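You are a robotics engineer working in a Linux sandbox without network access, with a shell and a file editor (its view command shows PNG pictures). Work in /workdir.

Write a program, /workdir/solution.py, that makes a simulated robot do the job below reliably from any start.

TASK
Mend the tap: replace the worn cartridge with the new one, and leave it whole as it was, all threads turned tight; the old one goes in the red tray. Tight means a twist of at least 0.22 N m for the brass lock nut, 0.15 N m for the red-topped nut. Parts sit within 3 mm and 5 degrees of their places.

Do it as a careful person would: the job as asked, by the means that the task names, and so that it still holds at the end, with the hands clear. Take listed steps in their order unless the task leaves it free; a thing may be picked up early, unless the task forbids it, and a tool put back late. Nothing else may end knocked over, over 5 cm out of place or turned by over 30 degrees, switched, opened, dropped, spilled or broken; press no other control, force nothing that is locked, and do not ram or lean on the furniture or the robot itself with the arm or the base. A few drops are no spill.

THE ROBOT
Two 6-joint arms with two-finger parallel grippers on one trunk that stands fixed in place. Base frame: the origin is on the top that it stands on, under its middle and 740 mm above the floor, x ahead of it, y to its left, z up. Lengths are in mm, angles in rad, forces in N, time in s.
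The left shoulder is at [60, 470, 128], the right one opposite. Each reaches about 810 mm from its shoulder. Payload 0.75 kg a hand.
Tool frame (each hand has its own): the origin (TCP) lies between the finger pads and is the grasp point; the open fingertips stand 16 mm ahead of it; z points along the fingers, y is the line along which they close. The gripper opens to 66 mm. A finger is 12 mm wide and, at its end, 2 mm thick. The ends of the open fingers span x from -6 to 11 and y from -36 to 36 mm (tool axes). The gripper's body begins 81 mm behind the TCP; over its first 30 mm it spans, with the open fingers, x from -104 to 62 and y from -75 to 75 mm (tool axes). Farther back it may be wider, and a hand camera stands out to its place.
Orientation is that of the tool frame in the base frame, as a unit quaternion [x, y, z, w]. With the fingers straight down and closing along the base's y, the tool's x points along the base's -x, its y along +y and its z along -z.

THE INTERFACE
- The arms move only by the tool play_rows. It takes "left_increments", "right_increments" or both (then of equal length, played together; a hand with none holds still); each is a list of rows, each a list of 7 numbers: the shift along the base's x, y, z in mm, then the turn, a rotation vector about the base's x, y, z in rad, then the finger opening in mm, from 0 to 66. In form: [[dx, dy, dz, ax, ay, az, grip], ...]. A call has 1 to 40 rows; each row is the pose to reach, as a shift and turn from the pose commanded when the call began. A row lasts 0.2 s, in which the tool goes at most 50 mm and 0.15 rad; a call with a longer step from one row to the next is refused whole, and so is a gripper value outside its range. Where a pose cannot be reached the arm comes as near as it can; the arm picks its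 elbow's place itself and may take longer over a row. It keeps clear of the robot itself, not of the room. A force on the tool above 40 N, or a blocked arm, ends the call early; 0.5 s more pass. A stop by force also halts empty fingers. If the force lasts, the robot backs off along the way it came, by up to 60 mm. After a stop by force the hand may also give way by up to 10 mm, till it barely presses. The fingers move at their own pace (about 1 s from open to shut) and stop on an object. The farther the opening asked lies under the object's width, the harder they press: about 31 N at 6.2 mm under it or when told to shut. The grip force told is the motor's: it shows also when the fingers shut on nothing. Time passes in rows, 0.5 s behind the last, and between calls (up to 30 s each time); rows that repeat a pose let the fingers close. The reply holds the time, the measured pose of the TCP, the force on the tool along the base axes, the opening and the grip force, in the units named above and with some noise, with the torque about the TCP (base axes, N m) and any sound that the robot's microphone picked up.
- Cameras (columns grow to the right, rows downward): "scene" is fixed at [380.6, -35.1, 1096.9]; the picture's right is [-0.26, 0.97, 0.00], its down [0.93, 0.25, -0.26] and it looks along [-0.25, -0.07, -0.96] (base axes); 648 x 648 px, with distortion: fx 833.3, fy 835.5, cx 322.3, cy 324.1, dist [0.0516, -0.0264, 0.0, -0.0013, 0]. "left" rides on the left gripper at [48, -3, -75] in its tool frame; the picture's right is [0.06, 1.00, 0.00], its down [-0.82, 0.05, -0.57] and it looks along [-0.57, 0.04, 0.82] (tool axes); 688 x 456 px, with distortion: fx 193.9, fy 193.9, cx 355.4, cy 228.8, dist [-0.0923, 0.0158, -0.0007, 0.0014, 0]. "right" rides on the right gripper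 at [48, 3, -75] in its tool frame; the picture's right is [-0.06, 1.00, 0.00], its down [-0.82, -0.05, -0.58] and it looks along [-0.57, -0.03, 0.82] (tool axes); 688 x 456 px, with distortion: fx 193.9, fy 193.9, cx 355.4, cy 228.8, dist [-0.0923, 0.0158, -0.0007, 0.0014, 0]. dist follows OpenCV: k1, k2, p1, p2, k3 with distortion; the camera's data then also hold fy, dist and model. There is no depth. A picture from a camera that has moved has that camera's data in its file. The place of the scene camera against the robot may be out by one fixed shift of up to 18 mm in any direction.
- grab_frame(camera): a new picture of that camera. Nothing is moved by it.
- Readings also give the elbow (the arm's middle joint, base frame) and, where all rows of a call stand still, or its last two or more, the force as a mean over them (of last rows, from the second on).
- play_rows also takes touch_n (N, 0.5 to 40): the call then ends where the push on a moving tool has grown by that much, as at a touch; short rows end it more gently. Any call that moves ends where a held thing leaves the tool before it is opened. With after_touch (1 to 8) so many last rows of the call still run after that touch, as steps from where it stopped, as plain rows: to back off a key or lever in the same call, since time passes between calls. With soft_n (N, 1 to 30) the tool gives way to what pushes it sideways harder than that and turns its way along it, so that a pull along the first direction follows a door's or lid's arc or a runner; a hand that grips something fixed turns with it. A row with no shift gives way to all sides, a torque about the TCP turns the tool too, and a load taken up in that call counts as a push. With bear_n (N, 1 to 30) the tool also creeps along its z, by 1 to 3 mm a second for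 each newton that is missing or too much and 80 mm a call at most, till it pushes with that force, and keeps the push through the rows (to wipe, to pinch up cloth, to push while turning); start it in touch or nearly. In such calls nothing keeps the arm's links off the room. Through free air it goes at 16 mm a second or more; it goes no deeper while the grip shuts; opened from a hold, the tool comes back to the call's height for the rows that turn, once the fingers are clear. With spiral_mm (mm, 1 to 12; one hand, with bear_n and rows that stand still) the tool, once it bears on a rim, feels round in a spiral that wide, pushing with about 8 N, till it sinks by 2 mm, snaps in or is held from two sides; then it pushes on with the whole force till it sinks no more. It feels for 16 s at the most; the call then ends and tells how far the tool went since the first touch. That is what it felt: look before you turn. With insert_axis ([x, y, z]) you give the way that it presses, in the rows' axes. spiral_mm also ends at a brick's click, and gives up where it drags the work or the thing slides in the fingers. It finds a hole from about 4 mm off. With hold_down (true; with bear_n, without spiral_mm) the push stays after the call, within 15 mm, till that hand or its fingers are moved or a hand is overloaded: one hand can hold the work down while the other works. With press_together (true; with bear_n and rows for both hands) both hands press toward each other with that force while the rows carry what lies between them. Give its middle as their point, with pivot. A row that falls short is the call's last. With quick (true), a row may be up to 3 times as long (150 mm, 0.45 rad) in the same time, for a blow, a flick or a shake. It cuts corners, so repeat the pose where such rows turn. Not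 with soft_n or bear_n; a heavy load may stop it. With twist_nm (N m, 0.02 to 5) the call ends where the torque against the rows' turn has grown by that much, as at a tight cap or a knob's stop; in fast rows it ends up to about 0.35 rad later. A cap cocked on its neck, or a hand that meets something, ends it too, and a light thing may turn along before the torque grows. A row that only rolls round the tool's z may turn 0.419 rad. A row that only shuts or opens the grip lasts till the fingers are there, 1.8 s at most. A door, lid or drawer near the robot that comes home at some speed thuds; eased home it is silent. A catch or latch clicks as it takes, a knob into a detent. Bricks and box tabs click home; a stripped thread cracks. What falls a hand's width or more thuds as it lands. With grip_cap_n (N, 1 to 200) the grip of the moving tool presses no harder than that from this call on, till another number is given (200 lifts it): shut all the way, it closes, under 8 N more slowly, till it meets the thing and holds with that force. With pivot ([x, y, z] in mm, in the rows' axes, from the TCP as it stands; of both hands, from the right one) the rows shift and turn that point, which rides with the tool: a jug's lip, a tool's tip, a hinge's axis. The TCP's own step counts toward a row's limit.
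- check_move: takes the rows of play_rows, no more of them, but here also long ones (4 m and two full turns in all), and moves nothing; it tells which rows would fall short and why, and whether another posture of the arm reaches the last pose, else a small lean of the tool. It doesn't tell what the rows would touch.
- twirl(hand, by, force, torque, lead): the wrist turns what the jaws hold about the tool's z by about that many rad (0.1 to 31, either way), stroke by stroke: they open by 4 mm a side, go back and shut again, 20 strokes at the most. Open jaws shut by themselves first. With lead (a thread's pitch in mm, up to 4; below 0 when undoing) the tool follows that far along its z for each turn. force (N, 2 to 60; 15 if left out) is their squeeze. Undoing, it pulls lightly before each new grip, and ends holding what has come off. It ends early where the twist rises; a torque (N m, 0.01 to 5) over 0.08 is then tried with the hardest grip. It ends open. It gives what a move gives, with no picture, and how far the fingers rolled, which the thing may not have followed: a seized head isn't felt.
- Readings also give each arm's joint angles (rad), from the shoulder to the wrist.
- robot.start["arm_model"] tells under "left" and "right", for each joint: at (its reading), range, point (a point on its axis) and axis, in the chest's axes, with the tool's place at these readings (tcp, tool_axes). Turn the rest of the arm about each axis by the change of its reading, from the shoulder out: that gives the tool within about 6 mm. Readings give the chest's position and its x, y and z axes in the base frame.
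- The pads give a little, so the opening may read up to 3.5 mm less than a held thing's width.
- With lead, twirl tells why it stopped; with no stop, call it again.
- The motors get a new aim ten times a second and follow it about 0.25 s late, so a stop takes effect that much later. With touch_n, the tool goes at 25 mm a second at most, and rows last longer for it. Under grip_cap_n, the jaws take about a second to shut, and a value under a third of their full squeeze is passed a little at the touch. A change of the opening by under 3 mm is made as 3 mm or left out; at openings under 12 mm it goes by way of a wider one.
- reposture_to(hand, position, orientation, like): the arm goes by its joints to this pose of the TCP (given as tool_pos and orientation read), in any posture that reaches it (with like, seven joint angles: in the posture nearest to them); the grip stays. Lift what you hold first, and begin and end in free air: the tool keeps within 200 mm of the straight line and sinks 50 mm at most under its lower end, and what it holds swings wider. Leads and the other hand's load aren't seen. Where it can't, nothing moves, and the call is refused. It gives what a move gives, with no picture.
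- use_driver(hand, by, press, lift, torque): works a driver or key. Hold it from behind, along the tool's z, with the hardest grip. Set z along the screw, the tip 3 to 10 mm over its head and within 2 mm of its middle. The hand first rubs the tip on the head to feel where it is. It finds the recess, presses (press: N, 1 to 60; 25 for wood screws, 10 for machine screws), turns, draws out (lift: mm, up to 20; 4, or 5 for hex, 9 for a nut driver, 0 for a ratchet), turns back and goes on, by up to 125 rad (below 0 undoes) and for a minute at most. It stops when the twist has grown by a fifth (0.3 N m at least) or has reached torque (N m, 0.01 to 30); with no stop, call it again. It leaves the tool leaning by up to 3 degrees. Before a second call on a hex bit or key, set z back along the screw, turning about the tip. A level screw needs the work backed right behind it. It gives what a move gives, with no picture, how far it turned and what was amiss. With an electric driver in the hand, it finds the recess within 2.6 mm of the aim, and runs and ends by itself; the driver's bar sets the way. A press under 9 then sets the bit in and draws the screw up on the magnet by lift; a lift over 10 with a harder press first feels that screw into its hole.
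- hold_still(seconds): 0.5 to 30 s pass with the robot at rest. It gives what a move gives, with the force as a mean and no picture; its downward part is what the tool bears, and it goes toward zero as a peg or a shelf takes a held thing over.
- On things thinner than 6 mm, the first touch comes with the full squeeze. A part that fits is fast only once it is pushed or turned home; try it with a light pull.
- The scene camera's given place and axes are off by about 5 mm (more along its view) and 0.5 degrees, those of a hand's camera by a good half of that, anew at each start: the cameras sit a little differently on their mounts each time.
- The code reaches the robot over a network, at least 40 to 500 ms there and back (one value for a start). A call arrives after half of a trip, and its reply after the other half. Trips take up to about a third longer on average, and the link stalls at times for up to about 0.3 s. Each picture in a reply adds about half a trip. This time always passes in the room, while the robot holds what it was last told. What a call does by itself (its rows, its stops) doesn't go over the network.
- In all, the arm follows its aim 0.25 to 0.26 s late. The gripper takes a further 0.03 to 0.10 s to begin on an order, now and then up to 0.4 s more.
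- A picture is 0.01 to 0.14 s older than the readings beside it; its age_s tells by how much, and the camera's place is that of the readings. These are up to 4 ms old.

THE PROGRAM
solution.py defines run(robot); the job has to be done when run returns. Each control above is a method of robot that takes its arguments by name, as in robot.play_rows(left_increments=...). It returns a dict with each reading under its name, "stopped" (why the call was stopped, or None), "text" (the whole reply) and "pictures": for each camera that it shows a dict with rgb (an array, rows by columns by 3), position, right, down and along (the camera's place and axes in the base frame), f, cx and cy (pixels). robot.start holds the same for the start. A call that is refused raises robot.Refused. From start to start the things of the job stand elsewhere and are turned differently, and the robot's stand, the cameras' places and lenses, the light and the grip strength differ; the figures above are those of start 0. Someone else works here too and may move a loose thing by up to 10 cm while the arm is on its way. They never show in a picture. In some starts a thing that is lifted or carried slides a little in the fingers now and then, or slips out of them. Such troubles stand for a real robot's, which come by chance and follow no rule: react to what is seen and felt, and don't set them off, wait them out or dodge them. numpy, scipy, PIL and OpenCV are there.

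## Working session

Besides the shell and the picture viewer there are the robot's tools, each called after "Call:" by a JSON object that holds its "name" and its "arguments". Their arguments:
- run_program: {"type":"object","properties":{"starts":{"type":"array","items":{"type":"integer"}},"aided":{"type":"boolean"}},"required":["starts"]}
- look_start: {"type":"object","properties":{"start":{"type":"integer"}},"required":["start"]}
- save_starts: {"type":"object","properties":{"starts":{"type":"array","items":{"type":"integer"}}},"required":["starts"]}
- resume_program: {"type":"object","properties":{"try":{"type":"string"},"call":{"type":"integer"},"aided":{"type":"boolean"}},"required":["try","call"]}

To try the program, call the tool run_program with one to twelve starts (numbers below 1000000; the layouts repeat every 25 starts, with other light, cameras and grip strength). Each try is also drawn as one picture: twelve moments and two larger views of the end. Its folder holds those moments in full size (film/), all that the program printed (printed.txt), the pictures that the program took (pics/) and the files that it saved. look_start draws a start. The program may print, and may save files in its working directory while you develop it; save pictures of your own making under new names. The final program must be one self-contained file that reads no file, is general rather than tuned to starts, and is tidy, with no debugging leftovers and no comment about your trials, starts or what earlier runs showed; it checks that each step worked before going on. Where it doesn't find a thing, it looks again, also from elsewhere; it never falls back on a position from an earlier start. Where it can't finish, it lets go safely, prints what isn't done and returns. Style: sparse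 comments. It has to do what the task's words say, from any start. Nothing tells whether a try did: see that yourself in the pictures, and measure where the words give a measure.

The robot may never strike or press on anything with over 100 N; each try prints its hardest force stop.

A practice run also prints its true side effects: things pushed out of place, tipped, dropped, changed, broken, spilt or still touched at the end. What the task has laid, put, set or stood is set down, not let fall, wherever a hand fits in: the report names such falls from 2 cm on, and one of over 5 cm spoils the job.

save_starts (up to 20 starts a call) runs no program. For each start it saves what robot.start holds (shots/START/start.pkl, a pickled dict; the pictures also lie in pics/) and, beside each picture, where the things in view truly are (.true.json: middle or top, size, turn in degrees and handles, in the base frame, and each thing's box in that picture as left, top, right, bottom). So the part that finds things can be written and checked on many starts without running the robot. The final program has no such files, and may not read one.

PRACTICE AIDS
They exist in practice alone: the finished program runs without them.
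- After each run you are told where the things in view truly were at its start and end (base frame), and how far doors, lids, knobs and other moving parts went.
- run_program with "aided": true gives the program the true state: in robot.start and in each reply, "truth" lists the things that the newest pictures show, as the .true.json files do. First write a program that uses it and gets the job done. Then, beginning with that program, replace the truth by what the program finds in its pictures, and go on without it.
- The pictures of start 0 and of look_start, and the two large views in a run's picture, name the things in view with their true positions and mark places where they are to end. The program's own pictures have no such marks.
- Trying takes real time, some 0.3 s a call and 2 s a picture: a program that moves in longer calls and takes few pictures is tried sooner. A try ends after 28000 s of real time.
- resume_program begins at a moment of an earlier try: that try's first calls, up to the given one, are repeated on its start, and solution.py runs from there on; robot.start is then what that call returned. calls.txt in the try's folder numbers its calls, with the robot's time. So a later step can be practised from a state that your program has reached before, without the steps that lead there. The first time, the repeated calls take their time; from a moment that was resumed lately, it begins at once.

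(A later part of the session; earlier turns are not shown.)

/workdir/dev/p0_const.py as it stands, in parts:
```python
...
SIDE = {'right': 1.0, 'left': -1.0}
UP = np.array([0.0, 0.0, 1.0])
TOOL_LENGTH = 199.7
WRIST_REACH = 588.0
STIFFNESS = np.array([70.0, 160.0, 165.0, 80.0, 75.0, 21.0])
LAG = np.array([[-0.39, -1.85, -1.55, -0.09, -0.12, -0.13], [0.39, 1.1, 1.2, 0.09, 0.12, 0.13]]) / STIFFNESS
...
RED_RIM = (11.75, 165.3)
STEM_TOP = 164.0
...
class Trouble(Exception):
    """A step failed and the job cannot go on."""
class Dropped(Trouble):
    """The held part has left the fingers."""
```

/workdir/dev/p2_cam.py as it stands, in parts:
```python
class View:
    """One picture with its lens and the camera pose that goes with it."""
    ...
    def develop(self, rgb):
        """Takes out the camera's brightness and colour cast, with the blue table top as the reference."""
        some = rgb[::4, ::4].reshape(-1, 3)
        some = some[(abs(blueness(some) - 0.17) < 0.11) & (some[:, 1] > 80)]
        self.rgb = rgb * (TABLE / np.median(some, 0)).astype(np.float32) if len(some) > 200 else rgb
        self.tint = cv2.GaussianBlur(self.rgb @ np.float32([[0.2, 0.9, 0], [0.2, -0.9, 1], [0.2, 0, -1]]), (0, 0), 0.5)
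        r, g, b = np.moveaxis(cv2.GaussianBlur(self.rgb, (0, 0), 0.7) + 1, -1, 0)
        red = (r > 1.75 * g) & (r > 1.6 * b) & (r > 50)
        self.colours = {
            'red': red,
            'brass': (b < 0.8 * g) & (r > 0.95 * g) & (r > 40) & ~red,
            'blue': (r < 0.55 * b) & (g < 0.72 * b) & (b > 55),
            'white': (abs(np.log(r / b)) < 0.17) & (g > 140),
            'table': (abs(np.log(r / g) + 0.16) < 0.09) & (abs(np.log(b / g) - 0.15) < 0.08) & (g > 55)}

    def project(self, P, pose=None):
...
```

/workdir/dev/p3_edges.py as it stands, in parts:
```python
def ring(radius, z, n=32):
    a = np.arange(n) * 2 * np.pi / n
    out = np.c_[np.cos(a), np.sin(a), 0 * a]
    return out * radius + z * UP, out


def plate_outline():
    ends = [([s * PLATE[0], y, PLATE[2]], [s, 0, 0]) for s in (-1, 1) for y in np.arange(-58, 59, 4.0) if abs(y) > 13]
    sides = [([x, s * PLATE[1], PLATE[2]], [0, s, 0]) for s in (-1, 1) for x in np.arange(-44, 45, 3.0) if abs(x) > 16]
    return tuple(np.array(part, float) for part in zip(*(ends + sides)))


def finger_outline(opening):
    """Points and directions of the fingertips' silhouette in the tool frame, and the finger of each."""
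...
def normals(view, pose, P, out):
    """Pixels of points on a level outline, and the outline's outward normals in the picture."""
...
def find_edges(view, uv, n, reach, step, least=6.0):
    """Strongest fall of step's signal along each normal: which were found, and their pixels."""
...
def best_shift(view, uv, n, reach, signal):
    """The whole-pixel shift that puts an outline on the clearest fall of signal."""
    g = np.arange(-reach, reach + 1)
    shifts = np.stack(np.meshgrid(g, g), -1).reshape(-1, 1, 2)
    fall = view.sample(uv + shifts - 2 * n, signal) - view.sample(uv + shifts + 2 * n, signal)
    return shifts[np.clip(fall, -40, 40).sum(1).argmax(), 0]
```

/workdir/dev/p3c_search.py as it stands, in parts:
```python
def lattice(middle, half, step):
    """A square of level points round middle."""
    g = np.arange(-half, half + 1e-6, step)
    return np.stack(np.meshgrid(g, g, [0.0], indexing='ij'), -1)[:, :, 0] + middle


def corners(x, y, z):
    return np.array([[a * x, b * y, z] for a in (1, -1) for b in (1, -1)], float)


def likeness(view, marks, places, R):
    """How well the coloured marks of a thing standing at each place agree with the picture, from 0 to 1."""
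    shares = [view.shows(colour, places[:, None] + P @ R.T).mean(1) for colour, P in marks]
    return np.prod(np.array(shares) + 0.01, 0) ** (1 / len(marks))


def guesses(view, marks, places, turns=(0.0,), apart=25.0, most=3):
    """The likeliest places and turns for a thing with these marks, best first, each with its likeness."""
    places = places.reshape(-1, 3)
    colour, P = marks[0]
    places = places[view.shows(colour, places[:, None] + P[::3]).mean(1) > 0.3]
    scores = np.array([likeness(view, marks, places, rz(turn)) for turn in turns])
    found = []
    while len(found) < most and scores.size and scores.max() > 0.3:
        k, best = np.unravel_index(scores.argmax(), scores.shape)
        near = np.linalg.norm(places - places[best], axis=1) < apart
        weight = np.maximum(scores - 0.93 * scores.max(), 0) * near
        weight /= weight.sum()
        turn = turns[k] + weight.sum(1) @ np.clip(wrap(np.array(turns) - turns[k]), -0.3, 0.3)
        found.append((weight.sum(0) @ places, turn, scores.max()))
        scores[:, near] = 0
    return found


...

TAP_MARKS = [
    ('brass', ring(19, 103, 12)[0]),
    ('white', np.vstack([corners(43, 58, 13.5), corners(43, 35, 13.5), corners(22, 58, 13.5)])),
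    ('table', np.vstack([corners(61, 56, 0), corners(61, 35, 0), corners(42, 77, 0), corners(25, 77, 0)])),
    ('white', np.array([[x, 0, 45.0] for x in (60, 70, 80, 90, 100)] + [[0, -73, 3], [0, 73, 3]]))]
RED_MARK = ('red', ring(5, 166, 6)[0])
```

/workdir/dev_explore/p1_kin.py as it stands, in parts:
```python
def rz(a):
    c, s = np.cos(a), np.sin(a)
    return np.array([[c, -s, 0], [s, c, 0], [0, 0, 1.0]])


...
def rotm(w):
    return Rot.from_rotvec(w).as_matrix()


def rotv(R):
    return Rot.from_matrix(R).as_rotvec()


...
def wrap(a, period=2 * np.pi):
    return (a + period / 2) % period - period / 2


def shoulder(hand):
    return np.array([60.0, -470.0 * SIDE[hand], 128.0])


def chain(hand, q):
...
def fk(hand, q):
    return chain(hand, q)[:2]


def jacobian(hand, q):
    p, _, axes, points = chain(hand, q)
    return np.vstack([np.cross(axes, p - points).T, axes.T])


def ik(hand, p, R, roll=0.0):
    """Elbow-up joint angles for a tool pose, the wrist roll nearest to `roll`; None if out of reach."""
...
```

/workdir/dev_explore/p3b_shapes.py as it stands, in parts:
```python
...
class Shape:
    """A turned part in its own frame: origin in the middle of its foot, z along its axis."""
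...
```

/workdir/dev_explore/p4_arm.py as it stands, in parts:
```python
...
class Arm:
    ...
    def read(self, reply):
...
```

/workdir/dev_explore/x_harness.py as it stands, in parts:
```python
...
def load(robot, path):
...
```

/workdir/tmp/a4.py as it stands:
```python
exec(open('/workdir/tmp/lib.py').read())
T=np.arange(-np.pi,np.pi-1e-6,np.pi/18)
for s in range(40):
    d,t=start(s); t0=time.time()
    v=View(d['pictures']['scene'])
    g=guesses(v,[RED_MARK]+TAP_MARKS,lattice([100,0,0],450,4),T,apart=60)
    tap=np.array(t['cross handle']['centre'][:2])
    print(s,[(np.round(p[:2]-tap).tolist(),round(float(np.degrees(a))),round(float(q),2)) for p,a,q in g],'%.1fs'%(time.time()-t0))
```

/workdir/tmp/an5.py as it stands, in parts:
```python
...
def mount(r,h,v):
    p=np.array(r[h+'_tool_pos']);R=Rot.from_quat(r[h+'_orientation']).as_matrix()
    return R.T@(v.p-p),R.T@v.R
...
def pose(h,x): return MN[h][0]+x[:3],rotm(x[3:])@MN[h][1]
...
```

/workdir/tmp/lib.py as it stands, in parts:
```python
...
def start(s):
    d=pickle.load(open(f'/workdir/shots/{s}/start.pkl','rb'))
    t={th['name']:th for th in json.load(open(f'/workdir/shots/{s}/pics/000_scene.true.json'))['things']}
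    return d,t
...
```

View /workdir/tmp/a.png

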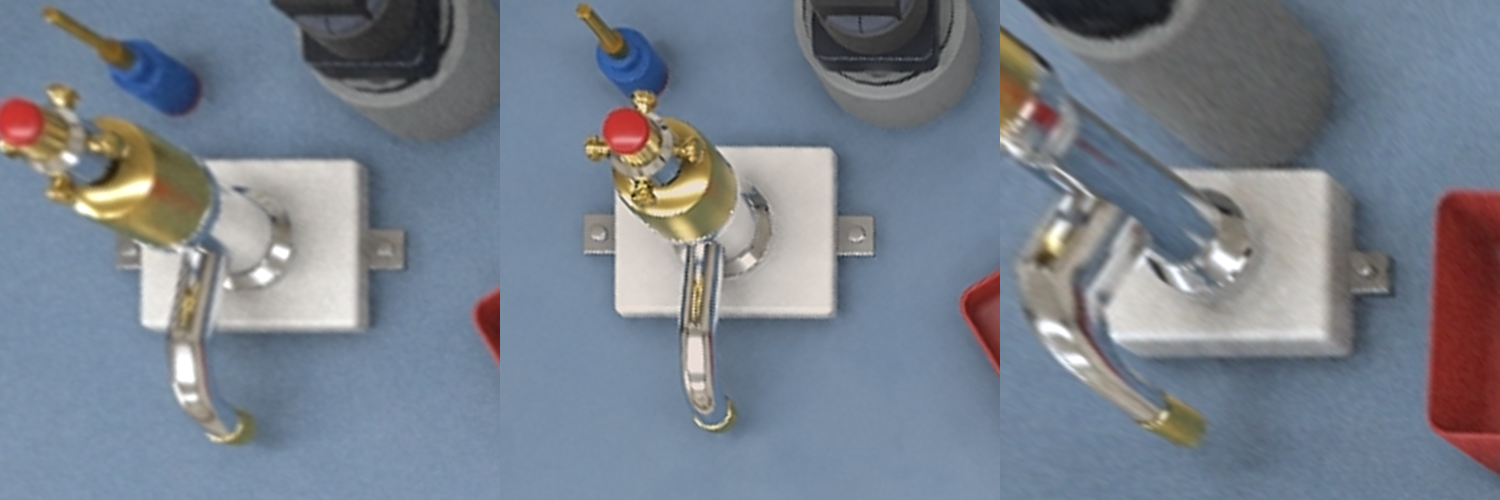

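```bash
cd /workdir; python3 - <<'EOF'
s=open('/workdir/dev/p3c_search.py').read()
a=s.index("TAP_MARKS")
s=s[:a]+'''TAP_MARKS = [
    ('brass', ring(19, 103, 12)[0]),
    ('white', np.vstack([corners(44, 59, 13.5), corners(44, 35, 13.5), corners(22, 59, 13.5)])),
    ('table', np.vstack([corners(59, 58, 4), corners(59, 35, 4), corners(44, 74, 4), corners(25, 74, 4)])),
    ('thing', np.vstack([corners(44, 59, 13.5), [[0, -76, 2], [0, 76, 2]]])),
    ('thing', np.array([[65, 0, 50], [80, 0, 52], [95, 0, 52], [108, 0, 47], [115, 0, 35.0]]))]
RED_MARK = ('red', ring(5, 166, 6)[0])
'''
open('/workdir/dev/p3c_search.py','w').write(s)
s=open('/workdir/dev/p2_cam.py').read()
s=s.replace("""        self.colours = {
""","""        table = (abs(np.log(r / g) + 0.16) < 0.09) & (abs(np.log(b / g) - 0.15) < 0.08) & (g > 55)
        self.colours = {
""").replace("""            'table': (abs(np.log(r / g) + 0.16) < 0.09) & (abs(np.log(b / g) - 0.15) < 0.08) & (g > 55)}""","""            'table': table,
            'thing': ~table & (g > 75)}""")
open('/workdir/dev/p2_cam.py','w').write(s)
EOF
python3 tmp/a4.py | cut -c1-75 | paste - -; cat > tmp/a6.py <<'EOF'
exec(open('/workdir/tmp/lib.py').read())
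T=np.arange(-np.pi,np.pi-1e-6,np.pi/24)
for r in ['005_start0','005_start3','005_start19']:
    s=int(r.split('start')[1]); d,t=start(s); tap=np.array(t['cross handle']['centre'][:2])
    for f in sorted(glob.glob(f'/workdir/runs/{r}/pics/*.json')):
        if 'true' in f or '000' in f.split('/')[-1] or 'scene' in f: continue
        j=json.load(open(f)); j['rgb']=np.array(Image.open(f[:-5]+'.png').convert('RGB'))
        try: v=View(j)
        except Exception as e: print(j.keys()); raise
        t0=time.time();g=guesses(v,TAP_MARKS,lattice([*tap,0],120,3),T,apart=60)
        print(r,f[-14:],v.pose[0],[(np.round(p[:2]-tap).tolist(),round(float(np.degrees(a))),round(float(q),2)) for p,a,q in g],'%.1f'%(time.time()-t0))
EOF
python3 tmp/a6.py
```

```text
0 [([10.0, -5.0], 0, 0.92), ([-261.0, -81.0], -165, 0.56), ([-273.0, -147.0	1 [([-7.0, -30.0], 3, 0.82), ([-159.0, 123.0], -110, 0.52)] 0.1s
2 [([0.0, -14.0], 0, 0.92), ([-295.0, 43.0], -145, 0.54), ([-278.0, -29.0],	3 [([4.0, 3.0], 0, 0.92), ([-321.0, 89.0], -179, 0.54), ([-333.0, 21.0], -5
4 [([-6.0, -2.0], 0, 0.94), ([-309.0, 95.0], -47, 0.49), ([-294.0, -4.0], 1	5 [([3.0, 7.0], 0, 0.92), ([-261.0, -65.0], -159, 0.41), ([-289.0, 114.0], 
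6 [([3.0, -1.0], 0, 0.94), ([-282.0, -93.0], -181, 0.52), ([-241.0, -136.0]	7 [([-11.0, -19.0], 0, 0.92), ([-254.0, 167.0], -173, 0.54), ([-277.0, 98.0
8 [([-13.0, -2.0], 0, 0.92), ([-346.0, -66.0], -170, 0.54), ([-361.0, -135.	9 [([-5.0, 2.0], -170, 0.75), ([-289.0, 127.0], -127, 0.54), ([-290.0, 66.0
10 [([1.0, 8.0], -4, 0.92), ([-331.0, -160.0], 166, 0.55), ([-301.0, -102.0	11 [([-6.0, 2.0], -3, 0.86), ([-241.0, -40.0], -171, 0.5), ([-253.0, -110.0
12 [([-4.0, -8.0], 0, 0.93), ([-306.0, 130.0], 178, 0.53), ([-310.0, 74.0],	13 [([-2.0, 11.0], 0, 0.88), ([-231.0, -69.0], -133, 0.48), ([-276.0, -16.0
14 [([1.0, 5.0], -4, 0.63), ([-236.0, 137.0], -180, 0.56), ([-264.0, 73.0],	15 [([-12.0, 7.0], 0, 0.94), ([-332.0, -27.0], 153, 0.49), ([-281.0, 154.0]
16 [([1.0, 9.0], 0, 0.96), ([-354.0, 90.0], 175, 0.54), ([-325.0, 183.0], -	17 [([-0.0, 13.0], 0, 0.93), ([-292.0, -104.0], 120, 0.52), ([-6.0, 81.0], 
18 [([1.0, -8.0], 0, 0.82), ([-149.0, -190.0], 170, 0.56), ([-199.0, -155.0	19 [([-5.0, -6.0], -110, 0.68), ([-288.0, -53.0], -172, 0.53), ([-281.0, 9.
20 [([3.0, 2.0], 0, 0.91), ([-258.0, 42.0], -175, 0.54), ([-263.0, -20.0], 	21 [([-8.0, 2.0], 0, 0.94), ([-334.0, -53.0], -178, 0.52), ([-325.0, 12.0],
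22 [([6.0, 0.0], 0, 0.93), ([-309.0, 2.0], -182, 0.5), ([-297.0, -96.0], 12	23 [([1.0, -3.0], -179, 0.66), ([-242.0, 127.0], 178, 0.54), ([-245.0, 98.0
24 [([-1.0, -1.0], 0, 0.93), ([-291.0, 41.0], -186, 0.52), ([-255.0, -3.0],	25 [([0.0, 5.0], -3, 0.94), ([-272.0, -73.0], -170, 0.56), ([-222.0, -164.0
26 [([10.0, -8.0], -3, 0.78), ([-222.0, 98.0], -171, 0.51), ([-244.0, 32.0]	27 [([-1.0, -10.0], 0, 0.93), ([-299.0, 48.0], -147, 0.52), ([-241.0, -22.0
28 [([4.0, -6.0], 0, 0.91), ([-329.0, 85.0], -170, 0.54), ([-338.0, 15.0], 	29 [([-2.0, 4.0], 0, 0.92), ([-333.0, 38.0], 170, 0.51), ([-286.0, -14.0], 
30 [([1.0, -7.0], 0, 0.92), ([-327.0, -84.0], -181, 0.5), ([-314.0, -13.0],	31 [([-1.0, -1.0], 0, 0.96), ([-241.0, -133.0], 109, 0.49), ([-291.0, -92.0
32 [([-4.0, -3.0], 0, 0.89), ([-240.0, 200.0], -143, 0.52), ([-197.0, 135.0	33 [([8.0, 3.0], 0, 0.92), ([-325.0, -55.0], -143, 0.51), ([-277.0, -134.0]
34 [([-18.0, 7.0], -177, 0.65), ([-295.0, 132.0], -128, 0.52), ([-265.0, 59	35 [([3.0, -10.0], 0, 0.88), ([-300.0, -126.0], 161, 0.53), ([-273.0, -68.0
36 [([-8.0, -6.0], 0, 0.94), ([-253.0, -50.0], -151, 0.54), ([-243.0, -123.	37 [([5.0, -5.0], 0, 0.89), ([-288.0, 168.0], -165, 0.55), ([-229.0, 88.0],
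38 [([-1.0, 12.0], 0, 0.86), ([-252.0, -40.0], -175, 0.45), ([-194.0, -92.0	39 [([4.0, 4.0], -170, 0.71), ([-235.0, 126.0], -174, 0.56), ([-261.0, 62.0
005_start0 004_right.json [  97.8 -104.   363.1] [([11.0, -1.0], 0, 0.92)] 0.0
005_start0 006_right.json [ 83.3 -65.1 330.2] [([7.0, -2.0], 0, 0.87)] 0.0
005_start0 008_right.json [ 72.1 -28.8 305.8] [([2.0, 1.0], 0, 0.82)] 0.0
005_start0 011_right.json [ 66.4 -53.1 304.6] [([6.0, 1.0], 0, 0.87)] 0.0
005_start0 013_right.json [ 77.8 -39.2 297.7] [([4.0, 1.0], 0, 0.88)] 0.0
005_start0 015_right.json [ 81.  -22.4 286.8] [([4.0, 2.0], 0, 0.8)] 0.0
005_start0 018_right.json [ 79.5 -80.7 331.4] [([7.0, -2.0], 0, 0.85)] 0.0
005_start0 020_right.json [103.  -90.1 293.7] [([8.0, -4.0], 0, 0.84)] 0.0
005_start0 023_right.json [ 86.5 -20.6 287.6] [([2.0, 2.0], 0, 0.8)] 0.0
005_start0 025_right.json [ 81.1 -65.5 327.3] [([6.0, -3.0], 0, 0.87)] 0.0
005_start0 028_right.json [ 90.7 -10.1 275.6] [([4.0, 1.0], 0, 0.8)] 0.0
005_start0 030_right.json [ 81.2 -67.1 285.8] [([4.0, -2.0], 0, 0.85)] 0.0
005_start0 033_right.json [ 91.6 -84.9 313. ] [([8.0, -3.0], 0, 0.84)] 0.0
005_start0 035_right.json [ 85.2 -16.3 319.5] [([8.0, 3.0], 0, 0.88)] 0.0
005_start0 038_right.json [ 82.4 -27.8 277.6] [([2.0, 3.0], 0, 0.8)] 0.0
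005_start0 040_right.json [ 96.4 -80.  302.4] [([8.0, -2.0], 0, 0.87)] 0.0
005_start0 043_right.json [ 66.2 -27.1 309. ] [([6.0, 1.0], 0, 0.85)] 0.0
005_start0 045_right.json [ 82.8 -88.9 310. ] [([8.0, -4.0], 0, 0.85)] 0.0
005_start0 047_right.json [ 97.8 -89.6 303.1] [([6.0, -1.0], -3, 0.8)] 0.0
005_start0 050_right.json [ 95.6 -88.8 282.4] [([7.0, -3.0], 0, 0.86)] 0.0
005_start0 052_right.json [ 85.6 -67.2 322.6] [([6.0, -2.0], 0, 0.84)] 0.0
005_start0 055_right.json [ 77.  -64.5 282.2] [([3.0, -2.0], 0, 0.83)] 0.0
005_start0 057_right.json [ 82.8 -77.6 282.8] [([5.0, -1.0], -171, 0.75)] 0.0
005_start0 060_right.json [ 67.5 -37.2 282.3] [([4.0, -0.0], 0, 0.84)] 0.0
005_start0 062_right.json [ 63.  -47.  295.8] [([5.0, 1.0], 0, 0.89)] 0.0
005_start0 064_right.json [ 82.8 -21.  314.6] [([5.0, 3.0], 0, 0.85)] 0.0
005_start0 067_right.json [ 76.6 -64.4 311.3] [([4.0, -2.0], 0, 0.85)] 0.0
005_start0 075_right.json [ 74.6 -46.1 283.6] [([4.0, -0.0], 0, 0.88)] 0.0
005_start0 083_right.json [ 69.3 -45.  284.2] [([5.0, -1.0], 0, 0.85)] 0.0
005_start0 090_right.json [ 58.8 -43.8 284.4] [([4.0, 2.0], 0, 0.85)] 0.0
005_start0 097_right.json [ 63.6 -44.6 284.3] [([5.0, 1.0], 0, 0.86)] 0.0
005_start0 104_right.json [ 65.3 -37.7 285.4] [([2.0, 1.0], 0, 0.84)] 0.0
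005_start0 111_right.json [ 65.  -41.2 282.8] [([6.0, 1.0], 0, 0.87)] 0.0
005_start0 118_right.json [ 65.7 -53.3 283.8] [([4.0, 2.0], 0, 0.85)] 0.0
005_start0 125_right.json [ 66.6 -47.7 287.3] [([6.0, -0.0], 0, 0.87)] 0.0
005_start0 132_right.json [ 66.4 -47.3 296.4] [([5.0, 1.0], 0, 0.88)] 0.0
005_start0 139_right.json [ 66.7 -45.4 290.9] [([6.0, 1.0], 0, 0.87)] 0.0
005_start0 146_right.json [ 66.7 -45.1 278.6] [([4.0, 0.0], 0, 0.87)] 0.0
005_start0 153_right.json [ 66.4 -47.4 281.7] [([5.0, -1.0], 0, 0.84)] 0.0
005_start0 155_right.json [ 151.6 -195.4  335. ] [([12.0, -6.0], 0, 0.87)] 0.1
005_start0 157_right.json [  52.6 -245.6  338.7] [([10.0, -6.0], -180, 0.88), ([30.0, 54.0], -83, 0.51)] 0.1
005_start0 159_right.json [ 199.5 -104.6  334.1] [([15.0, -3.0], -1, 0.54)] 0.0
005_start0 162_right.json [ 106.1 -164.   334.9] [([7.0, -0.0], -1, 0.83)] 0.0
005_start3 004_right.json [ 98.4 -54.6 362.3] [([-3.0, -20.0], 0, 0.9)] 0.0
005_start3 006_right.json [ 83.3 -18.6 333.5] [([-2.0, -18.0], 0, 0.9)] 0.0
005_start3 008_right.json [ 73.8  19.  304.7] [([-2.0, -21.0], 0, 0.88)] 0.0
005_start3 011_right.json [ 66.1  -6.6 306.4] [([-1.0, -20.0], 0, 0.9)] 0.0
005_start3 014_right.json [ 75.6   8.7 297.4] [([-1.0, -20.0], 0, 0.87)] 0.0
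005_start3 016_right.json [ 81.8  25.4 286.6] [([-3.0, -20.0], 0, 0.85)] 0.0
005_start3 019_right.json [ 79.5 -33.3 334.2] [([-1.0, -20.0], 0, 0.91)] 0.0
005_start3 021_right.json [104.6 -40.9 289.7] [([2.0, -16.0], 0, 0.86)] 0.0
005_start3 024_right.json [ 88.4  28.7 281.6] [([-3.0, -20.0], 0, 0.86)] 0.0
005_start3 026_right.json [ 82.3 -17.6 330.3] [([-2.0, -18.0], 0, 0.91)] 0.0
005_start3 029_right.json [ 90.7  38.5 274.5] [([-4.0, -19.0], 0, 0.85)] 0.0
005_start3 031_right.json [ 81.9 -19.2 290.2] [([0.0, -18.0], 0, 0.87)] 0.0
005_start3 034_right.json [ 92.4 -39.4 321.8] [([-2.0, -18.0], 0, 0.9)] 0.0
005_start3 036_right.json [ 88.   31.2 321.9] [([-3.0, -23.0], 0, 0.83)] 0.0
005_start3 039_right.json [ 84.3  19.3 278.1] [([-2.0, -21.0], 0, 0.83)] 0.0
005_start3 041_right.json [ 97.8 -31.3 305.4] [([-1.0, -16.0], 0, 0.86)] 0.0
005_start3 044_right.json [ 66.5  21.7 311.1] [([-2.0, -21.0], 0, 0.9)] 0.0
005_start3 046_right.json [ 84.  -41.  309.4] [([-2.0, -16.0], 0, 0.85)] 0.0
005_start3 049_right.json [ 96.7 -41.3 301. ] [([-1.0, -15.0], 0, 0.84)] 0.0
005_start3 051_right.json [ 95.5 -39.1 285.8] [([-2.0, -18.0], 0, 0.87)] 0.0
005_start3 053_right.json [ 84.7 -17.7 329. ] [([-2.0, -18.0], 0, 0.91)] 0.0
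005_start3 056_right.json [ 74.4 -15.5 284.3] [([1.0, -19.0], 0, 0.88)] 0.0
005_start3 058_right.json [ 83.3 -28.1 284.4] [([-2.0, -16.0], 0, 0.88)] 0.0
005_start3 061_right.json [ 68.6  12.3 283.2] [([-2.0, -19.0], 0, 0.88)] 0.0
005_start3 063_right.json [ 64.    0.2 295.4] [([-1.0, -20.0], 0, 0.85)] 0.0
005_start3 065_right.json [ 83.1  27.4 318.7] [([-4.0, -22.0], 0, 0.87)] 0.0
005_start3 068_right.json [ 75.  -15.5 314.8] [([-1.0, -18.0], 0, 0.89)] 0.0
005_start3 077_right.json [ 74.3   3.3 283.9] [([-1.0, -18.0], 0, 0.87)] 0.0
005_start3 084_right.json [ 68.2   3.2 284.1] [([1.0, -19.0], 0, 0.85)] 0.0
005_start3 092_right.json [ 58.5   3.4 284.5] [([-0.0, -19.0], 0, 0.94)] 0.0
005_start3 099_right.json [ 63.2   2.5 285.1] [([-3.0, -18.0], 0, 0.92)] 0.0
005_start3 106_right.json [ 64.2  10.5 289.5] [([-2.0, -17.0], 0, 0.89)] 0.0
005_start3 113_right.json [ 64.5   4.9 282.3] [([-3.0, -19.0], 0, 0.95)] 0.0
005_start3 120_right.json [ 64.3  -4.8 284.2] [([-3.0, -16.0], 0, 0.94)] 0.0
005_start3 127_right.json [ 65.    0.1 289. ] [([-4.0, -18.0], 0, 0.87)] 0.0
005_start3 134_right.json [ 65.5  -0.1 299.8] [([-0.0, -19.0], 0, 0.88)] 0.0
005_start3 141_right.json [ 65.6   2.2 290.3] [([-2.0, -18.0], 0, 0.86)] 0.0
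005_start3 148_right.json [ 65.8   2.6 277.8] [([-3.0, -18.0], 0, 0.95)] 0.0
005_start3 154_right.json [ 65.9   1.  286.8] [([-3.0, -18.0], 0, 0.86)] 0.0
005_start3 157_right.json [ 152.4 -145.3  335.7] [([-4.0, -16.0], 0, 0.82)] 0.1
005_start3 159_right.json [  52.6 -197.1  338.9] [([-2.0, -26.0], 68, 0.79), ([30.0, 36.0], -90, 0.62)] 0.1
005_start3 161_right.json [199.9 -59.7 334.4] [] 0.0
005_start3 163_right.json [ 104.1 -115.7  335.9] [([-3.0, -17.0], 0, 0.87)] 0.1
005_start19 /004_left.json [100.1 157.9 361.5] [([5.0, -11.0], 1, 0.87)] 0.0
005_start19 /006_left.json [ 82.   99.3 330.1] [([-1.0, -9.0], 1, 0.88), ([51.0, -108.0], 60, 0.33)] 0.0
005_start19 /009_left.json [ 73.1  89.9 298.2] [([0.0, -10.0], 1, 0.85), ([48.0, -110.0], 169, 0.35)] 0.0
005_start19 /011_left.json [ 63.9 115.5 301.3] [([-0.0, -8.0], 0, 0.84)] 0.0
005_start19 /014_left.json [ 76.6  84.7 302.3] [([-0.0, -9.0], 2, 0.84), ([48.0, -108.0], 144, 0.34)] 0.0
005_start19 /016_left.json [ 81.2  61.3 295.6] [([-0.0, -9.0], 2, 0.79), ([48.0, -111.0], -189, 0.35)] 0.0
005_start19 /019_left.json [ 78.6 127.  324.5] [([-0.0, -8.0], 1, 0.84)] 0.0
005_start19 /021_left.json [103.2 141.8 291.8] [([-1.0, -7.0], 1, 0.78)] 0.0
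005_start19 /024_left.json [ 86.4  71.9 286.3] [([-0.0, -9.0], 1, 0.83)] 0.0
005_start19 /026_left.json [ 80.9 118.  323.4] [([-0.0, -8.0], 1, 0.85)] 0.0
005_start19 /029_left.json [ 89.1  60.1 285.3] [([4.0, -9.0], 0, 0.83)] 0.0
005_start19 /031_left.json [ 81.7 120.1 288. ] [([1.0, -6.0], 0, 0.84)] 0.0
005_start19 /034_left.json [ 92.5 136.1 316.7] [([-0.0, -5.0], 1, 0.84)] 0.0
005_start19 /037_left.json [ 84.5  73.8 318.5] [([0.0, -9.0], 1, 0.85), ([51.0, -111.0], -189, 0.35)] 0.0
005_start19 /039_left.json [ 84.9  65.3 288. ] [([1.0, -9.0], 1, 0.81), ([48.0, -111.0], 146, 0.35)] 0.0
005_start19 /042_left.json [ 97.5 144.  301.3] [([0.0, -8.0], 0, 0.83)] 0.0
005_start19 /044_left.json [ 64.1  86.8 316.1] [([1.0, -9.0], 1, 0.82), ([48.0, -111.0], -180, 0.39)] 0.0
005_start19 /047_left.json [ 82.4 129.7 313. ] [([-1.0, -6.0], 1, 0.83)] 0.0
005_start19 /049_left.json [ 93.7 125.6 308.2] [([-2.0, -7.0], 3, 0.85)] 0.0
005_start19 /051_left.json [ 92.  139.5 278.1] [([-1.0, -5.0], 1, 0.81)] 0.0
005_start19 /054_left.json [ 86.  129.3 322.1] [([-1.0, -7.0], 1, 0.82)] 0.0
005_start19 /057_left.json [ 75.3 124.3 288.7] [([-1.0, -8.0], 1, 0.83), ([27.0, -120.0], 78, 0.35)] 0.0
005_start19 /059_left.json [ 82.4 139.5 284.9] [([-2.0, -6.0], 1, 0.81)] 0.0
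005_start19 /062_left.json [ 67.5  98.6 287.2] [([1.0, -9.0], 1, 0.86), ([47.0, -104.0], 88, 0.33)] 0.0
005_start19 /064_left.json [ 62.9  89.8 299.7] [([1.0, -8.0], 1, 0.86), ([45.0, -106.0], -185, 0.33)] 0.0
005_start19 /067_left.json [ 83.6  62.7 317.2] [([1.0, -11.0], 2, 0.85)] 0.0
005_start19 /069_left.json [ 74.9 125.7 310.7] [([-1.0, -8.0], 2, 0.84)] 0.0
005_start19 /078_left.json [ 73.   97.  288.9] [([0.0, -10.0], 1, 0.86), ([48.0, -108.0], 83, 0.33)] 0.0
005_start19 /085_left.json [ 66.9  96.5 287.2] [([1.0, -9.0], 3, 0.85), ([24.0, -120.0], 157, 0.37)] 0.0
005_start19 /093_left.json [ 57.1  95.6 286.8] [([0.0, -8.0], 3, 0.83)] 0.0
005_start19 /100_left.json [ 63.7  96.6 287.2] [([2.0, -9.0], 3, 0.84), ([42.0, -107.0], 81, 0.35)] 0.0
005_start19 /107_left.json [ 63.1 103.2 284.5] [([0.0, -9.0], 2, 0.82), ([47.0, -105.0], 76, 0.35)] 0.0
005_start19 /114_left.json [ 64.8  98.6 287.5] [([2.0, -9.0], 3, 0.89), ([48.0, -105.0], 80, 0.35)] 0.0
005_start19 /121_left.json [ 66.3  88.4 287.7] [([-0.0, -9.0], 1, 0.85), ([47.0, -106.0], -182, 0.35)] 0.0
005_start19 /128_left.json [ 65.4  94.3 286.2] [([2.0, -8.0], 3, 0.84), ([39.0, -107.0], 88, 0.35)] 0.0
005_start19 /135_left.json [ 65.1  95.3 293.1] [([1.0, -8.0], 3, 0.84), ([46.0, -107.0], 85, 0.33)] 0.0
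005_start19 /142_left.json [ 65.2  94.8 287.2] [([2.0, -9.0], 4, 0.85), ([47.0, -105.0], 78, 0.33)] 0.0
005_start19 /149_left.json [ 65.3  95.3 277.8] [([3.0, -9.0], 1, 0.84), ([45.0, -105.0], 67, 0.36)] 0.0
005_start19 /155_left.json [ 65.3  96.8 282.8] [([1.0, -9.0], 2, 0.83), ([44.0, -107.0], 79, 0.33)] 0.0
005_start19 /158_left.json [152.5 242.  335.9] [([11.0, -10.0], 0, 0.88), ([60.0, -105.0], 142, 0.42)] 0.1
005_start19 /160_left.json [ 52.5 294.7 334.7] [([6.0, -7.0], -50, 0.73), ([34.0, -45.0], 127, 0.67)] 0.1
005_start19 /162_left.json [200.8 155.3 332.5] [([43.0, 1.0], -4, 0.41)] 0.0
005_start19 /164_left.json [102.1 212.2 335.8] [([8.0, -12.0], 0, 0.88)] 0.0
```

```bash
cd /workdir; python3 - <<'EOF'
s=open('/workdir/dev/p3c_search.py').read()
s=s.replace("def guesses(view, marks, places, turns=(0.0,), apart=25.0, most=3):","def guesses(view, marks, places, turns=(0.0,), apart=25.0, most=3, bias=0.0):")
s=s.replace("[likeness(view, marks, places, rz(turn)) for turn in turns]","[likeness(view, marks, places, rz(turn)) * (1 - bias * abs(turn)) for turn in turns]")
s+='''

def spot_tap(view, middle, half, marks=()):
    """The tap's place and turn in the view's frame, or None."""
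    found = guesses(view, [*marks, *TAP_MARKS], lattice(middle, half, 4), np.arange(-24, 24) * np.pi / 24, 60, 1, 0.06)
    return found[0][:2] if found and found[0][2] > 0.65 else None
'''
open('/workdir/dev/p3c_search.py','w').write(s)
EOF
cat > dev/p4_arm.py <<'EOF'


def sag(q):
    """How far gravity pulls the joints past their command."""
    forearm = np.sin(q[1] + q[2])
    return np.array([0, 0.009 * forearm + 0.012 * np.sin(q[1] + 0.2), 0.011 * forearm, 0, 0, 0])


class Arm:
    """One arm, worked in the tap's frame (origin on the table under its axis).

    cal holds the tap's place and turn, the joints' reading errors and the camera's mounting error.
    """

    JOINTS = [0, 1, 3, 4, 5, 6]
    SPREAD = np.r_[30, 30, 8, 0.1, 0.005, [0.035] * 5, 3, 3, 3, [0.005] * 3]

    def __init__(self, robot, hand):
        self.robot, self.hand = robot, hand
        self.limits = np.array(robot.start['arm_model'][hand]['range'])[self.JOINTS].T
        self.expect(np.zeros(3), 0.0)
        self.read(robot.start)
        self.aim = self.felt_aim()
        self.grip = 66.0
        self.holds = None
        s = SIDE[hand]
        self.mount = np.array([47.6, 2.9 * s, -75.1]), Rot.from_matrix(
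            [[-0.06 * s, -0.8168, -0.5738], [0.9982, -0.0493 * s, -0.0343 * s], [0, -0.5749, 0.8182]]).as_matrix()

    def expect(self, place, turn):
        """Begins a calibration from a guess of the tap's place and turn in the base frame."""
        self.prior = np.r_[place, turn, np.zeros(12)]
        self.cal = self.prior.copy()
        self.sightings = []

    def joints_at(self, p, R, guess):
        q = ik(self.hand, p, R, guess[5])
        return guess if q is None or abs(q - guess).max() > 0.1 else q

    def read(self, reply):
        h = self.hand
        told = np.array(reply[h + '_joint angles'])[self.JOINTS]
        self.q = self.joints_at(np.array(reply[h + '_tool_pos']), Rot.from_quat(reply[h + '_orientation']).as_matrix(), told)
        self.opening = reply[h + '_opening']
        self.force = np.array(reply.get(h + '_mean force', reply[h + '_ft_force']))
        self.torque = np.array(reply[h + '_ft_torque'])
        self.reply = reply

    def tool(self, q=None, cal=None):
        cal = self.cal if cal is None else cal
        p, R = fk(self.hand, (self.q if q is None else q) + cal[4:10])
        back = rz(-cal[3])
        return back @ (p - cal[:3]), back @ R

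    def place(self):
        return self.tool()[0]

    def ahead(self):
        """The yaw at which the hand faces the way the robot does."""
        return -self.cal[3]

    def yaw(self, R=None):
        R = self.tool()[1] if R is None else R
        return self.ahead() + wrap(np.arctan2(-R[0, 1], R[1, 1]) - self.ahead())

    def eye(self, cal=None):
        cal = self.cal if cal is None else cal
        return self.mount[0] + cal[10:13], rotm(cal[13:]) @ self.mount[1]

    def camera(self, q, cal=None):
        (p, R), (e, E) = self.tool(q, cal), self.eye(cal)
        return p + R @ e, R @ E

    def from_base(self, p):
        return (np.asarray(p, float) - self.cal[:3]) @ rz(self.cal[3])

    def to_base(self, p):
        return rz(self.cal[3]) @ p + self.cal[:3]

    def solve(self, p, R):
        q = ik(self.hand, self.to_base(p), rz(self.cal[3]) @ R)
        return None if q is None else q - self.cal[4:10]

    def can_take(self, p, R):
        q = self.solve(p, R)
        return q is not None and bool(np.all((q > self.limits[0] + 0.12) & (q < self.limits[1] - 0.12)))

    def ceiling(self, p):
        """The greatest height that the downward hand reaches over p."""
        out, foot = self.from_base(shoulder(self.hand)), p[:2]
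        spare = WRIST_REACH ** 2 - ((foot - out[:2]) ** 2).sum()
        return out[2] - TOOL_LENGTH + np.sqrt(max(spare, 0))

    def within_reach(self, p):
        """p, or the nearest place at its height that the downward hand reaches."""
        out = self.from_base(shoulder(self.hand))
        most = np.sqrt((WRIST_REACH - 1) ** 2 - (p[2] + TOOL_LENGTH - out[2]) ** 2)
        away = (p - out)[:2]
        return np.r_[out[:2] + away * min(1, most / np.linalg.norm(away)), p[2]]

    def felt_aim(self):
        """The joints' command as the motors' effort shows it."""
        _, _, axes, points = chain(self.hand, self.q)
        effort = np.r_[np.cross(axes[:3], points[3] - points[:3]) @ self.force / 1000, axes[3:] @ self.torque]
        return self.q - sag(self.q) - effort / STIFFNESS

    def led(self, path):
        """Commands for a path of joint angles, each ahead by the lag that friction will cause."""
        lead = np.clip(self.aim + sag(self.q) - self.q, *LAG)
        last, aims = self.q.copy(), []
        for q in path:
            moves = abs(q - last) > 4e-4
            lead = np.where(moves, np.where(q > last, LAG[1], LAG[0]), lead)
            last = np.where(moves, q, last)
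            aims.append(q - sag(q) + lead)
        return aims

    def send(self, aims, grip=None, rest=2, free=False, **options):
        """Plays joint commands. In free air the motors' effort corrects the running account of the command."""
        self.grip = self.grip if grip is None else grip
        p0, R0 = fk(self.hand, self.aim)
        poses = [fk(self.hand, aim) for aim in aims + aims[-1:] * rest]
        rows = [[float(v) for v in (*(p - p0), *rotv(R @ R0.T), self.grip)] for p, R in poses]
        self.read(self.robot.play_rows(**{self.hand + '_increments': rows}, **options))
        trust = 1.0 if self.reply['stopped'] else 0.5 * free
        self.aim = aims[-1] + trust * (self.felt_aim() - aims[-1])
        if self.holds and self.opening < self.holds.width - 6:
            raise Dropped('the %s slipped out of the fingers' % self.holds.name)
        return self.reply['stopped']

    def play(self, path, grip=None, rest=2, **options):
        return self.send(self.led(path), grip, rest, **options)

    def fingers(self, grip):
        self.send([self.aim], grip, rest=1)

    def slack(self):
        """Takes the load off the joints where they stand."""
        self.send([self.q - sag(self.q) + LAG.mean(0)], rest=1)

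    def release(self, grip):
        self.slack()
        self.holds = None
        self.fingers(grip)

    def roll(self, by, **options):
        """Turns the hand about its axis, anticlockwise as seen from above."""
        by *= -SIDE[self.hand]
        n = int(np.ceil(abs(by) / 0.38))
        start = np.r_[self.aim[:5], self.q[5] + LAG[int(by > 0), 5]]
        return self.send([start + np.r_[0, 0, 0, 0, 0, by * (k + 1) / n] for k in range(n)], rest=1, **options)

    def bear(self, q, force):
        """Presses straight down with this force from the posture q."""
        effort = -force * jacobian(self.hand, q)[2] / 1000
        aim = q - sag(q) + effort / STIFFNESS + np.where(abs(effort) > 0.3, np.where(effort > 0, LAG[1], LAG[0]), 0)
        self.send([(self.aim + aim) / 2, aim])

    def line(self, p, R, speed, ease=True):
        p0, R0 = self.tool()
        swing = self.yaw(R) - self.yaw()
        lean = rotv(R @ (rz(swing) @ R0).T)
        n = max(np.linalg.norm(p - p0) / (0.2 * speed), (abs(swing) + np.linalg.norm(lean)) / 0.125) * (1.5 if ease else 1)
        t = np.linspace(0, 1, int(n) + 2)[1:]
        path = [self.solve(p0 + (p - p0) * s, rotm(lean * s) @ rz(swing * s) @ R0) for s in (t * t * (3 - 2 * t) if ease else t)]
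        if any(q is None for q in path):
            raise Trouble('a pose is out of reach of the %s arm' % self.hand)
        return path

    def move(self, p, R=None, speed=170.0, grip=None, tol=None, free=True):
        """Straight move; with tol, nudges until the tool is that near."""
        p, R = np.asarray(p, float), self.tool()[1] if R is None else R
        path = self.line(p, R, speed)
        for k in range(0, len(path), 36):
            if self.play(path[k:k + 36], grip, free=free):
                raise Trouble('the %s arm was stopped: %s' % (self.hand, self.reply['stopped']))
        if tol:
            self.settle(p, R, tol)

    def settle(self, p, R, tol):
        goal = self.solve(p, R)
        for _ in range(6):
            now, Rn = self.tool()
            if np.linalg.norm((now - p) * [1, 1, 0.7]) < tol and np.linalg.norm(rotv(Rn @ R.T)) < 0.015 * tol:
                break
            self.play([self.q + (goal - self.q) * 0.5, goal], free=True)

    def lower(self, p, R, step):
        """Goes down to p in steps; False if something holds the tool back."""
        top = self.place()[2]
        for z in np.linspace(top, p[2], int(max(top - p[2], 0) / step) + 2)[1:]:
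            self.play(self.line(np.r_[p[:2], z], R, 30, ease=False), rest=1)
            if self.place()[2] - z > 3:
                return False
        return True

    def look(self):
        view = View(self.robot.grab_frame(camera=self.hand)['pictures'][self.hand])
        R = view.pose[1] @ self.mount[1].T
        view.q = self.joints_at(view.pose[0] - R @ self.mount[0], R, self.q)
        view.opening = self.opening
        view.pose = self.camera(view.q)
        return view

    def misfit(self, cal):
        out = [(cal - self.prior) / self.SPREAD]
        for view, of_fingers, P, uv, n in self.sightings:
            pose = self.eye(cal) if of_fingers else self.camera(view.q, cal)
            out.append(((view.project(P, pose) - uv) * n).sum(1) / (0.6 if of_fingers else 0.4))
        return np.concatenate(out)

    def refit(self):
        self.cal = least_squares(self.misfit, self.cal, loss='soft_l1', x_scale=self.SPREAD, max_nfev=15).x

    def sight_fingers(self, view):
        """Adds the fingertips in a picture to the calibration."""
        P, T, finger = finger_outline(view.opening)
        uv = view.project(P, self.eye())
        t = view.project(P + 0.05 * T, self.eye()) - uv
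        n = np.c_[-t[:, 1], t[:, 0]] * finger[:, None]
        n /= np.linalg.norm(n, axis=1)[:, None]
        dark = -view.rgb.mean(2)
        for s in (1, -1):
            uv[finger == s] += best_shift(view, uv[finger == s], n[finger == s], 22, dark)
        found, uv = find_edges(view, uv, n, 3, finger_step)
        self.sightings.append((view, True, P[found], uv[found], n[found]))
        self.refit()

    def sight_tap(self, view):
        """Adds the plate's outline and the red nut's rim in a picture to the calibration; False if they don't fit."""
        outlines = [(plate_outline(), plate_step, view.rgb[..., 0]), (ring(*RED_RIM), red_step, view.rgb[..., 0] - view.rgb[..., 1])]
        known, before = len(self.sightings), self.cal
        for search, reach in ((25, 6), (6, 4), (0, 2)):
            del self.sightings[known:]
            for (P, out), step, signal in outlines:
                uv, n = normals(view, self.camera(view.q), P, out)
                if search:
                    uv += best_shift(view, uv, n, search, signal)
                found, uv = find_edges(view, uv, n, reach, step)
                self.sightings.append((view, False, P[found], uv[found], n[found]))
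            self.refit()
        view.pose = self.camera(view.q)
        if sum((abs(((view.project(P) - uv) * n).sum(1)) < 0.7).sum() for _, _, P, uv, n in self.sightings[known:]) > 35:
            return True
        del self.sightings[known:]
        self.cal = before
        return False
EOF
cat > dev/p5_parts.py <<'EOF'


class Thread:
    """run: the turn from the first bite to the seat; stiffness: N m a rad once seated; tight and aim: twists."""

    def __init__(self, run, rise, stiffness, tight, aim):
        self.run, self.rise, self.stiffness, self.tight, self.aim = run, rise, stiffness, tight, aim


class Part:
    """A part of the tap, and where it was last seen or left.

    seat is the height of its foot on the tap and entry that at which it begins to engage;
    hang is the TCP's height over its foot in a grip, and width the fingers' gap on it.
    """

    def __init__(self, name, shape, marks, radius, seat, entry, hang, width, thread=None, period=None):
        self.name, self.shape, self.marks, self.radius = name, shape, marks, radius
        self.seat, self.entry, self.hang, self.width, self.thread, self.period = seat, entry, hang, width, thread, period
        self.opening = min(width + 16, 66)
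        self.turns = np.arange(-4, 4) * period / 8 if period else (0.0,)
        self.at, self.turn = seat * UP, 0.0
        self.axis, self.home_turn = np.zeros(3), 0.0
        self.on_tap = True

    def column(self):
        return [*self.at[:2], self.radius, self.at[2] + self.shape.height]


def tap_parts():
    """The red nut, handle, dome, lock nut, worn cartridge and new cartridge."""
    def band(radius, z):
        return ring(radius, z, 12)[0]

    stem = ('brass', np.array([[0, 0, z] for z in (42, 46, 56, 68, 80.0)]))
    cartridge = Shape([(0, 0), (15.75, 0), (15.9, 29.5), (10.65, 29.51), (10.65, 38.5), (6.65, 38.51), (6.65, 48.7),
                       (3.78, 48.71), (3.78, 88), (0, 88)])
    handle = Shape([(0, 0), (15.3, 0), (17.6, 23.2), (14.2, 28), (4.35, 28), (4.35, 20)], (2, 3, 4),
                   (17, [(4, 17.5), (4.001, 21.5), (5.8, 25.2), (5.8, 27.9), (4, 28.8), (0, 29.1)]))
    return (
        Part('red-topped nut', Shape([(0, 0), (12, 0), (12, 12.9), (8, 15.5), (0, 16.5)], (2,)),
             [('red', band(8, 14.5))], 12, 152, STEM_TOP, 20.8, 23.5, Thread(18.9, 2.4, 0.74, 0.15, 0.25)),
        Part('cross handle', handle, [('white', band(10, 28)), ('brass', ring(25, 18, 4)[0])],
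             29, 124, STEM_TOP, 27.5, 33.1, period=np.pi / 2),
        Part('dome cover', Shape([(0, 0), (28, 0), (28.2, 18), (26.5, 36.7), (23.3, 39.2), (12.25, 41.8), (12.25, 30)], (3, 5)),
             [('brass', np.vstack([band(23, 38), band(24, 8)]))], 28, 79, 111, 29.4, 56),
        Part('lock nut', Shape([(0, 0), (23.5, 0), (23.5, 28.9), (11.95, 28.9), (11.95, 20)], (2, 3)),
             [('brass', band(20, 29))], 23.5, 81, 93, 28, 46.5, Thread(19.1, 4.4, 2.6, 0.22, 0.38)),
        Part('worn cartridge', cartridge, [('brass', band(11, 20)), stem], 16, 76, 92, 39, 30.5),
        Part('new cartridge', cartridge, [('blue', band(11, 15)), stem], 16, 76, 92, 39, 30.5))


def clearance(p, yaw, opening, columns, load=None):
    """The least gap between the downward hand at p and upright columns (x, y, radius, top)."""
    half = opening / 2
    boxes = [[-12, 12, half + 12, -20], [-15, 15, half + 23, -2], [-18, 18, half + 35, 18], [-24, 24, 76, 40],
             [-65, -40, 12, 65], [-32, 32, 76, 72], [0, 115, 27, 81]]
    if load:
        boxes.append([-load.radius, load.radius, load.radius, -load.hang])
    back, front, side, bottom = np.array(boxes, float).T[:, :, None]
    x, y = ((columns[:, :2] - p[:2]) @ rz(yaw)[:2, :2]).T
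    beside = np.hypot(np.maximum(0, np.maximum(back - x, x - front)), np.maximum(0, abs(y) - side)) - columns[:, 2]
    return np.maximum(beside, p[2] + bottom - columns[:, 3]).min()
EOF
```

```text
(no output)
```

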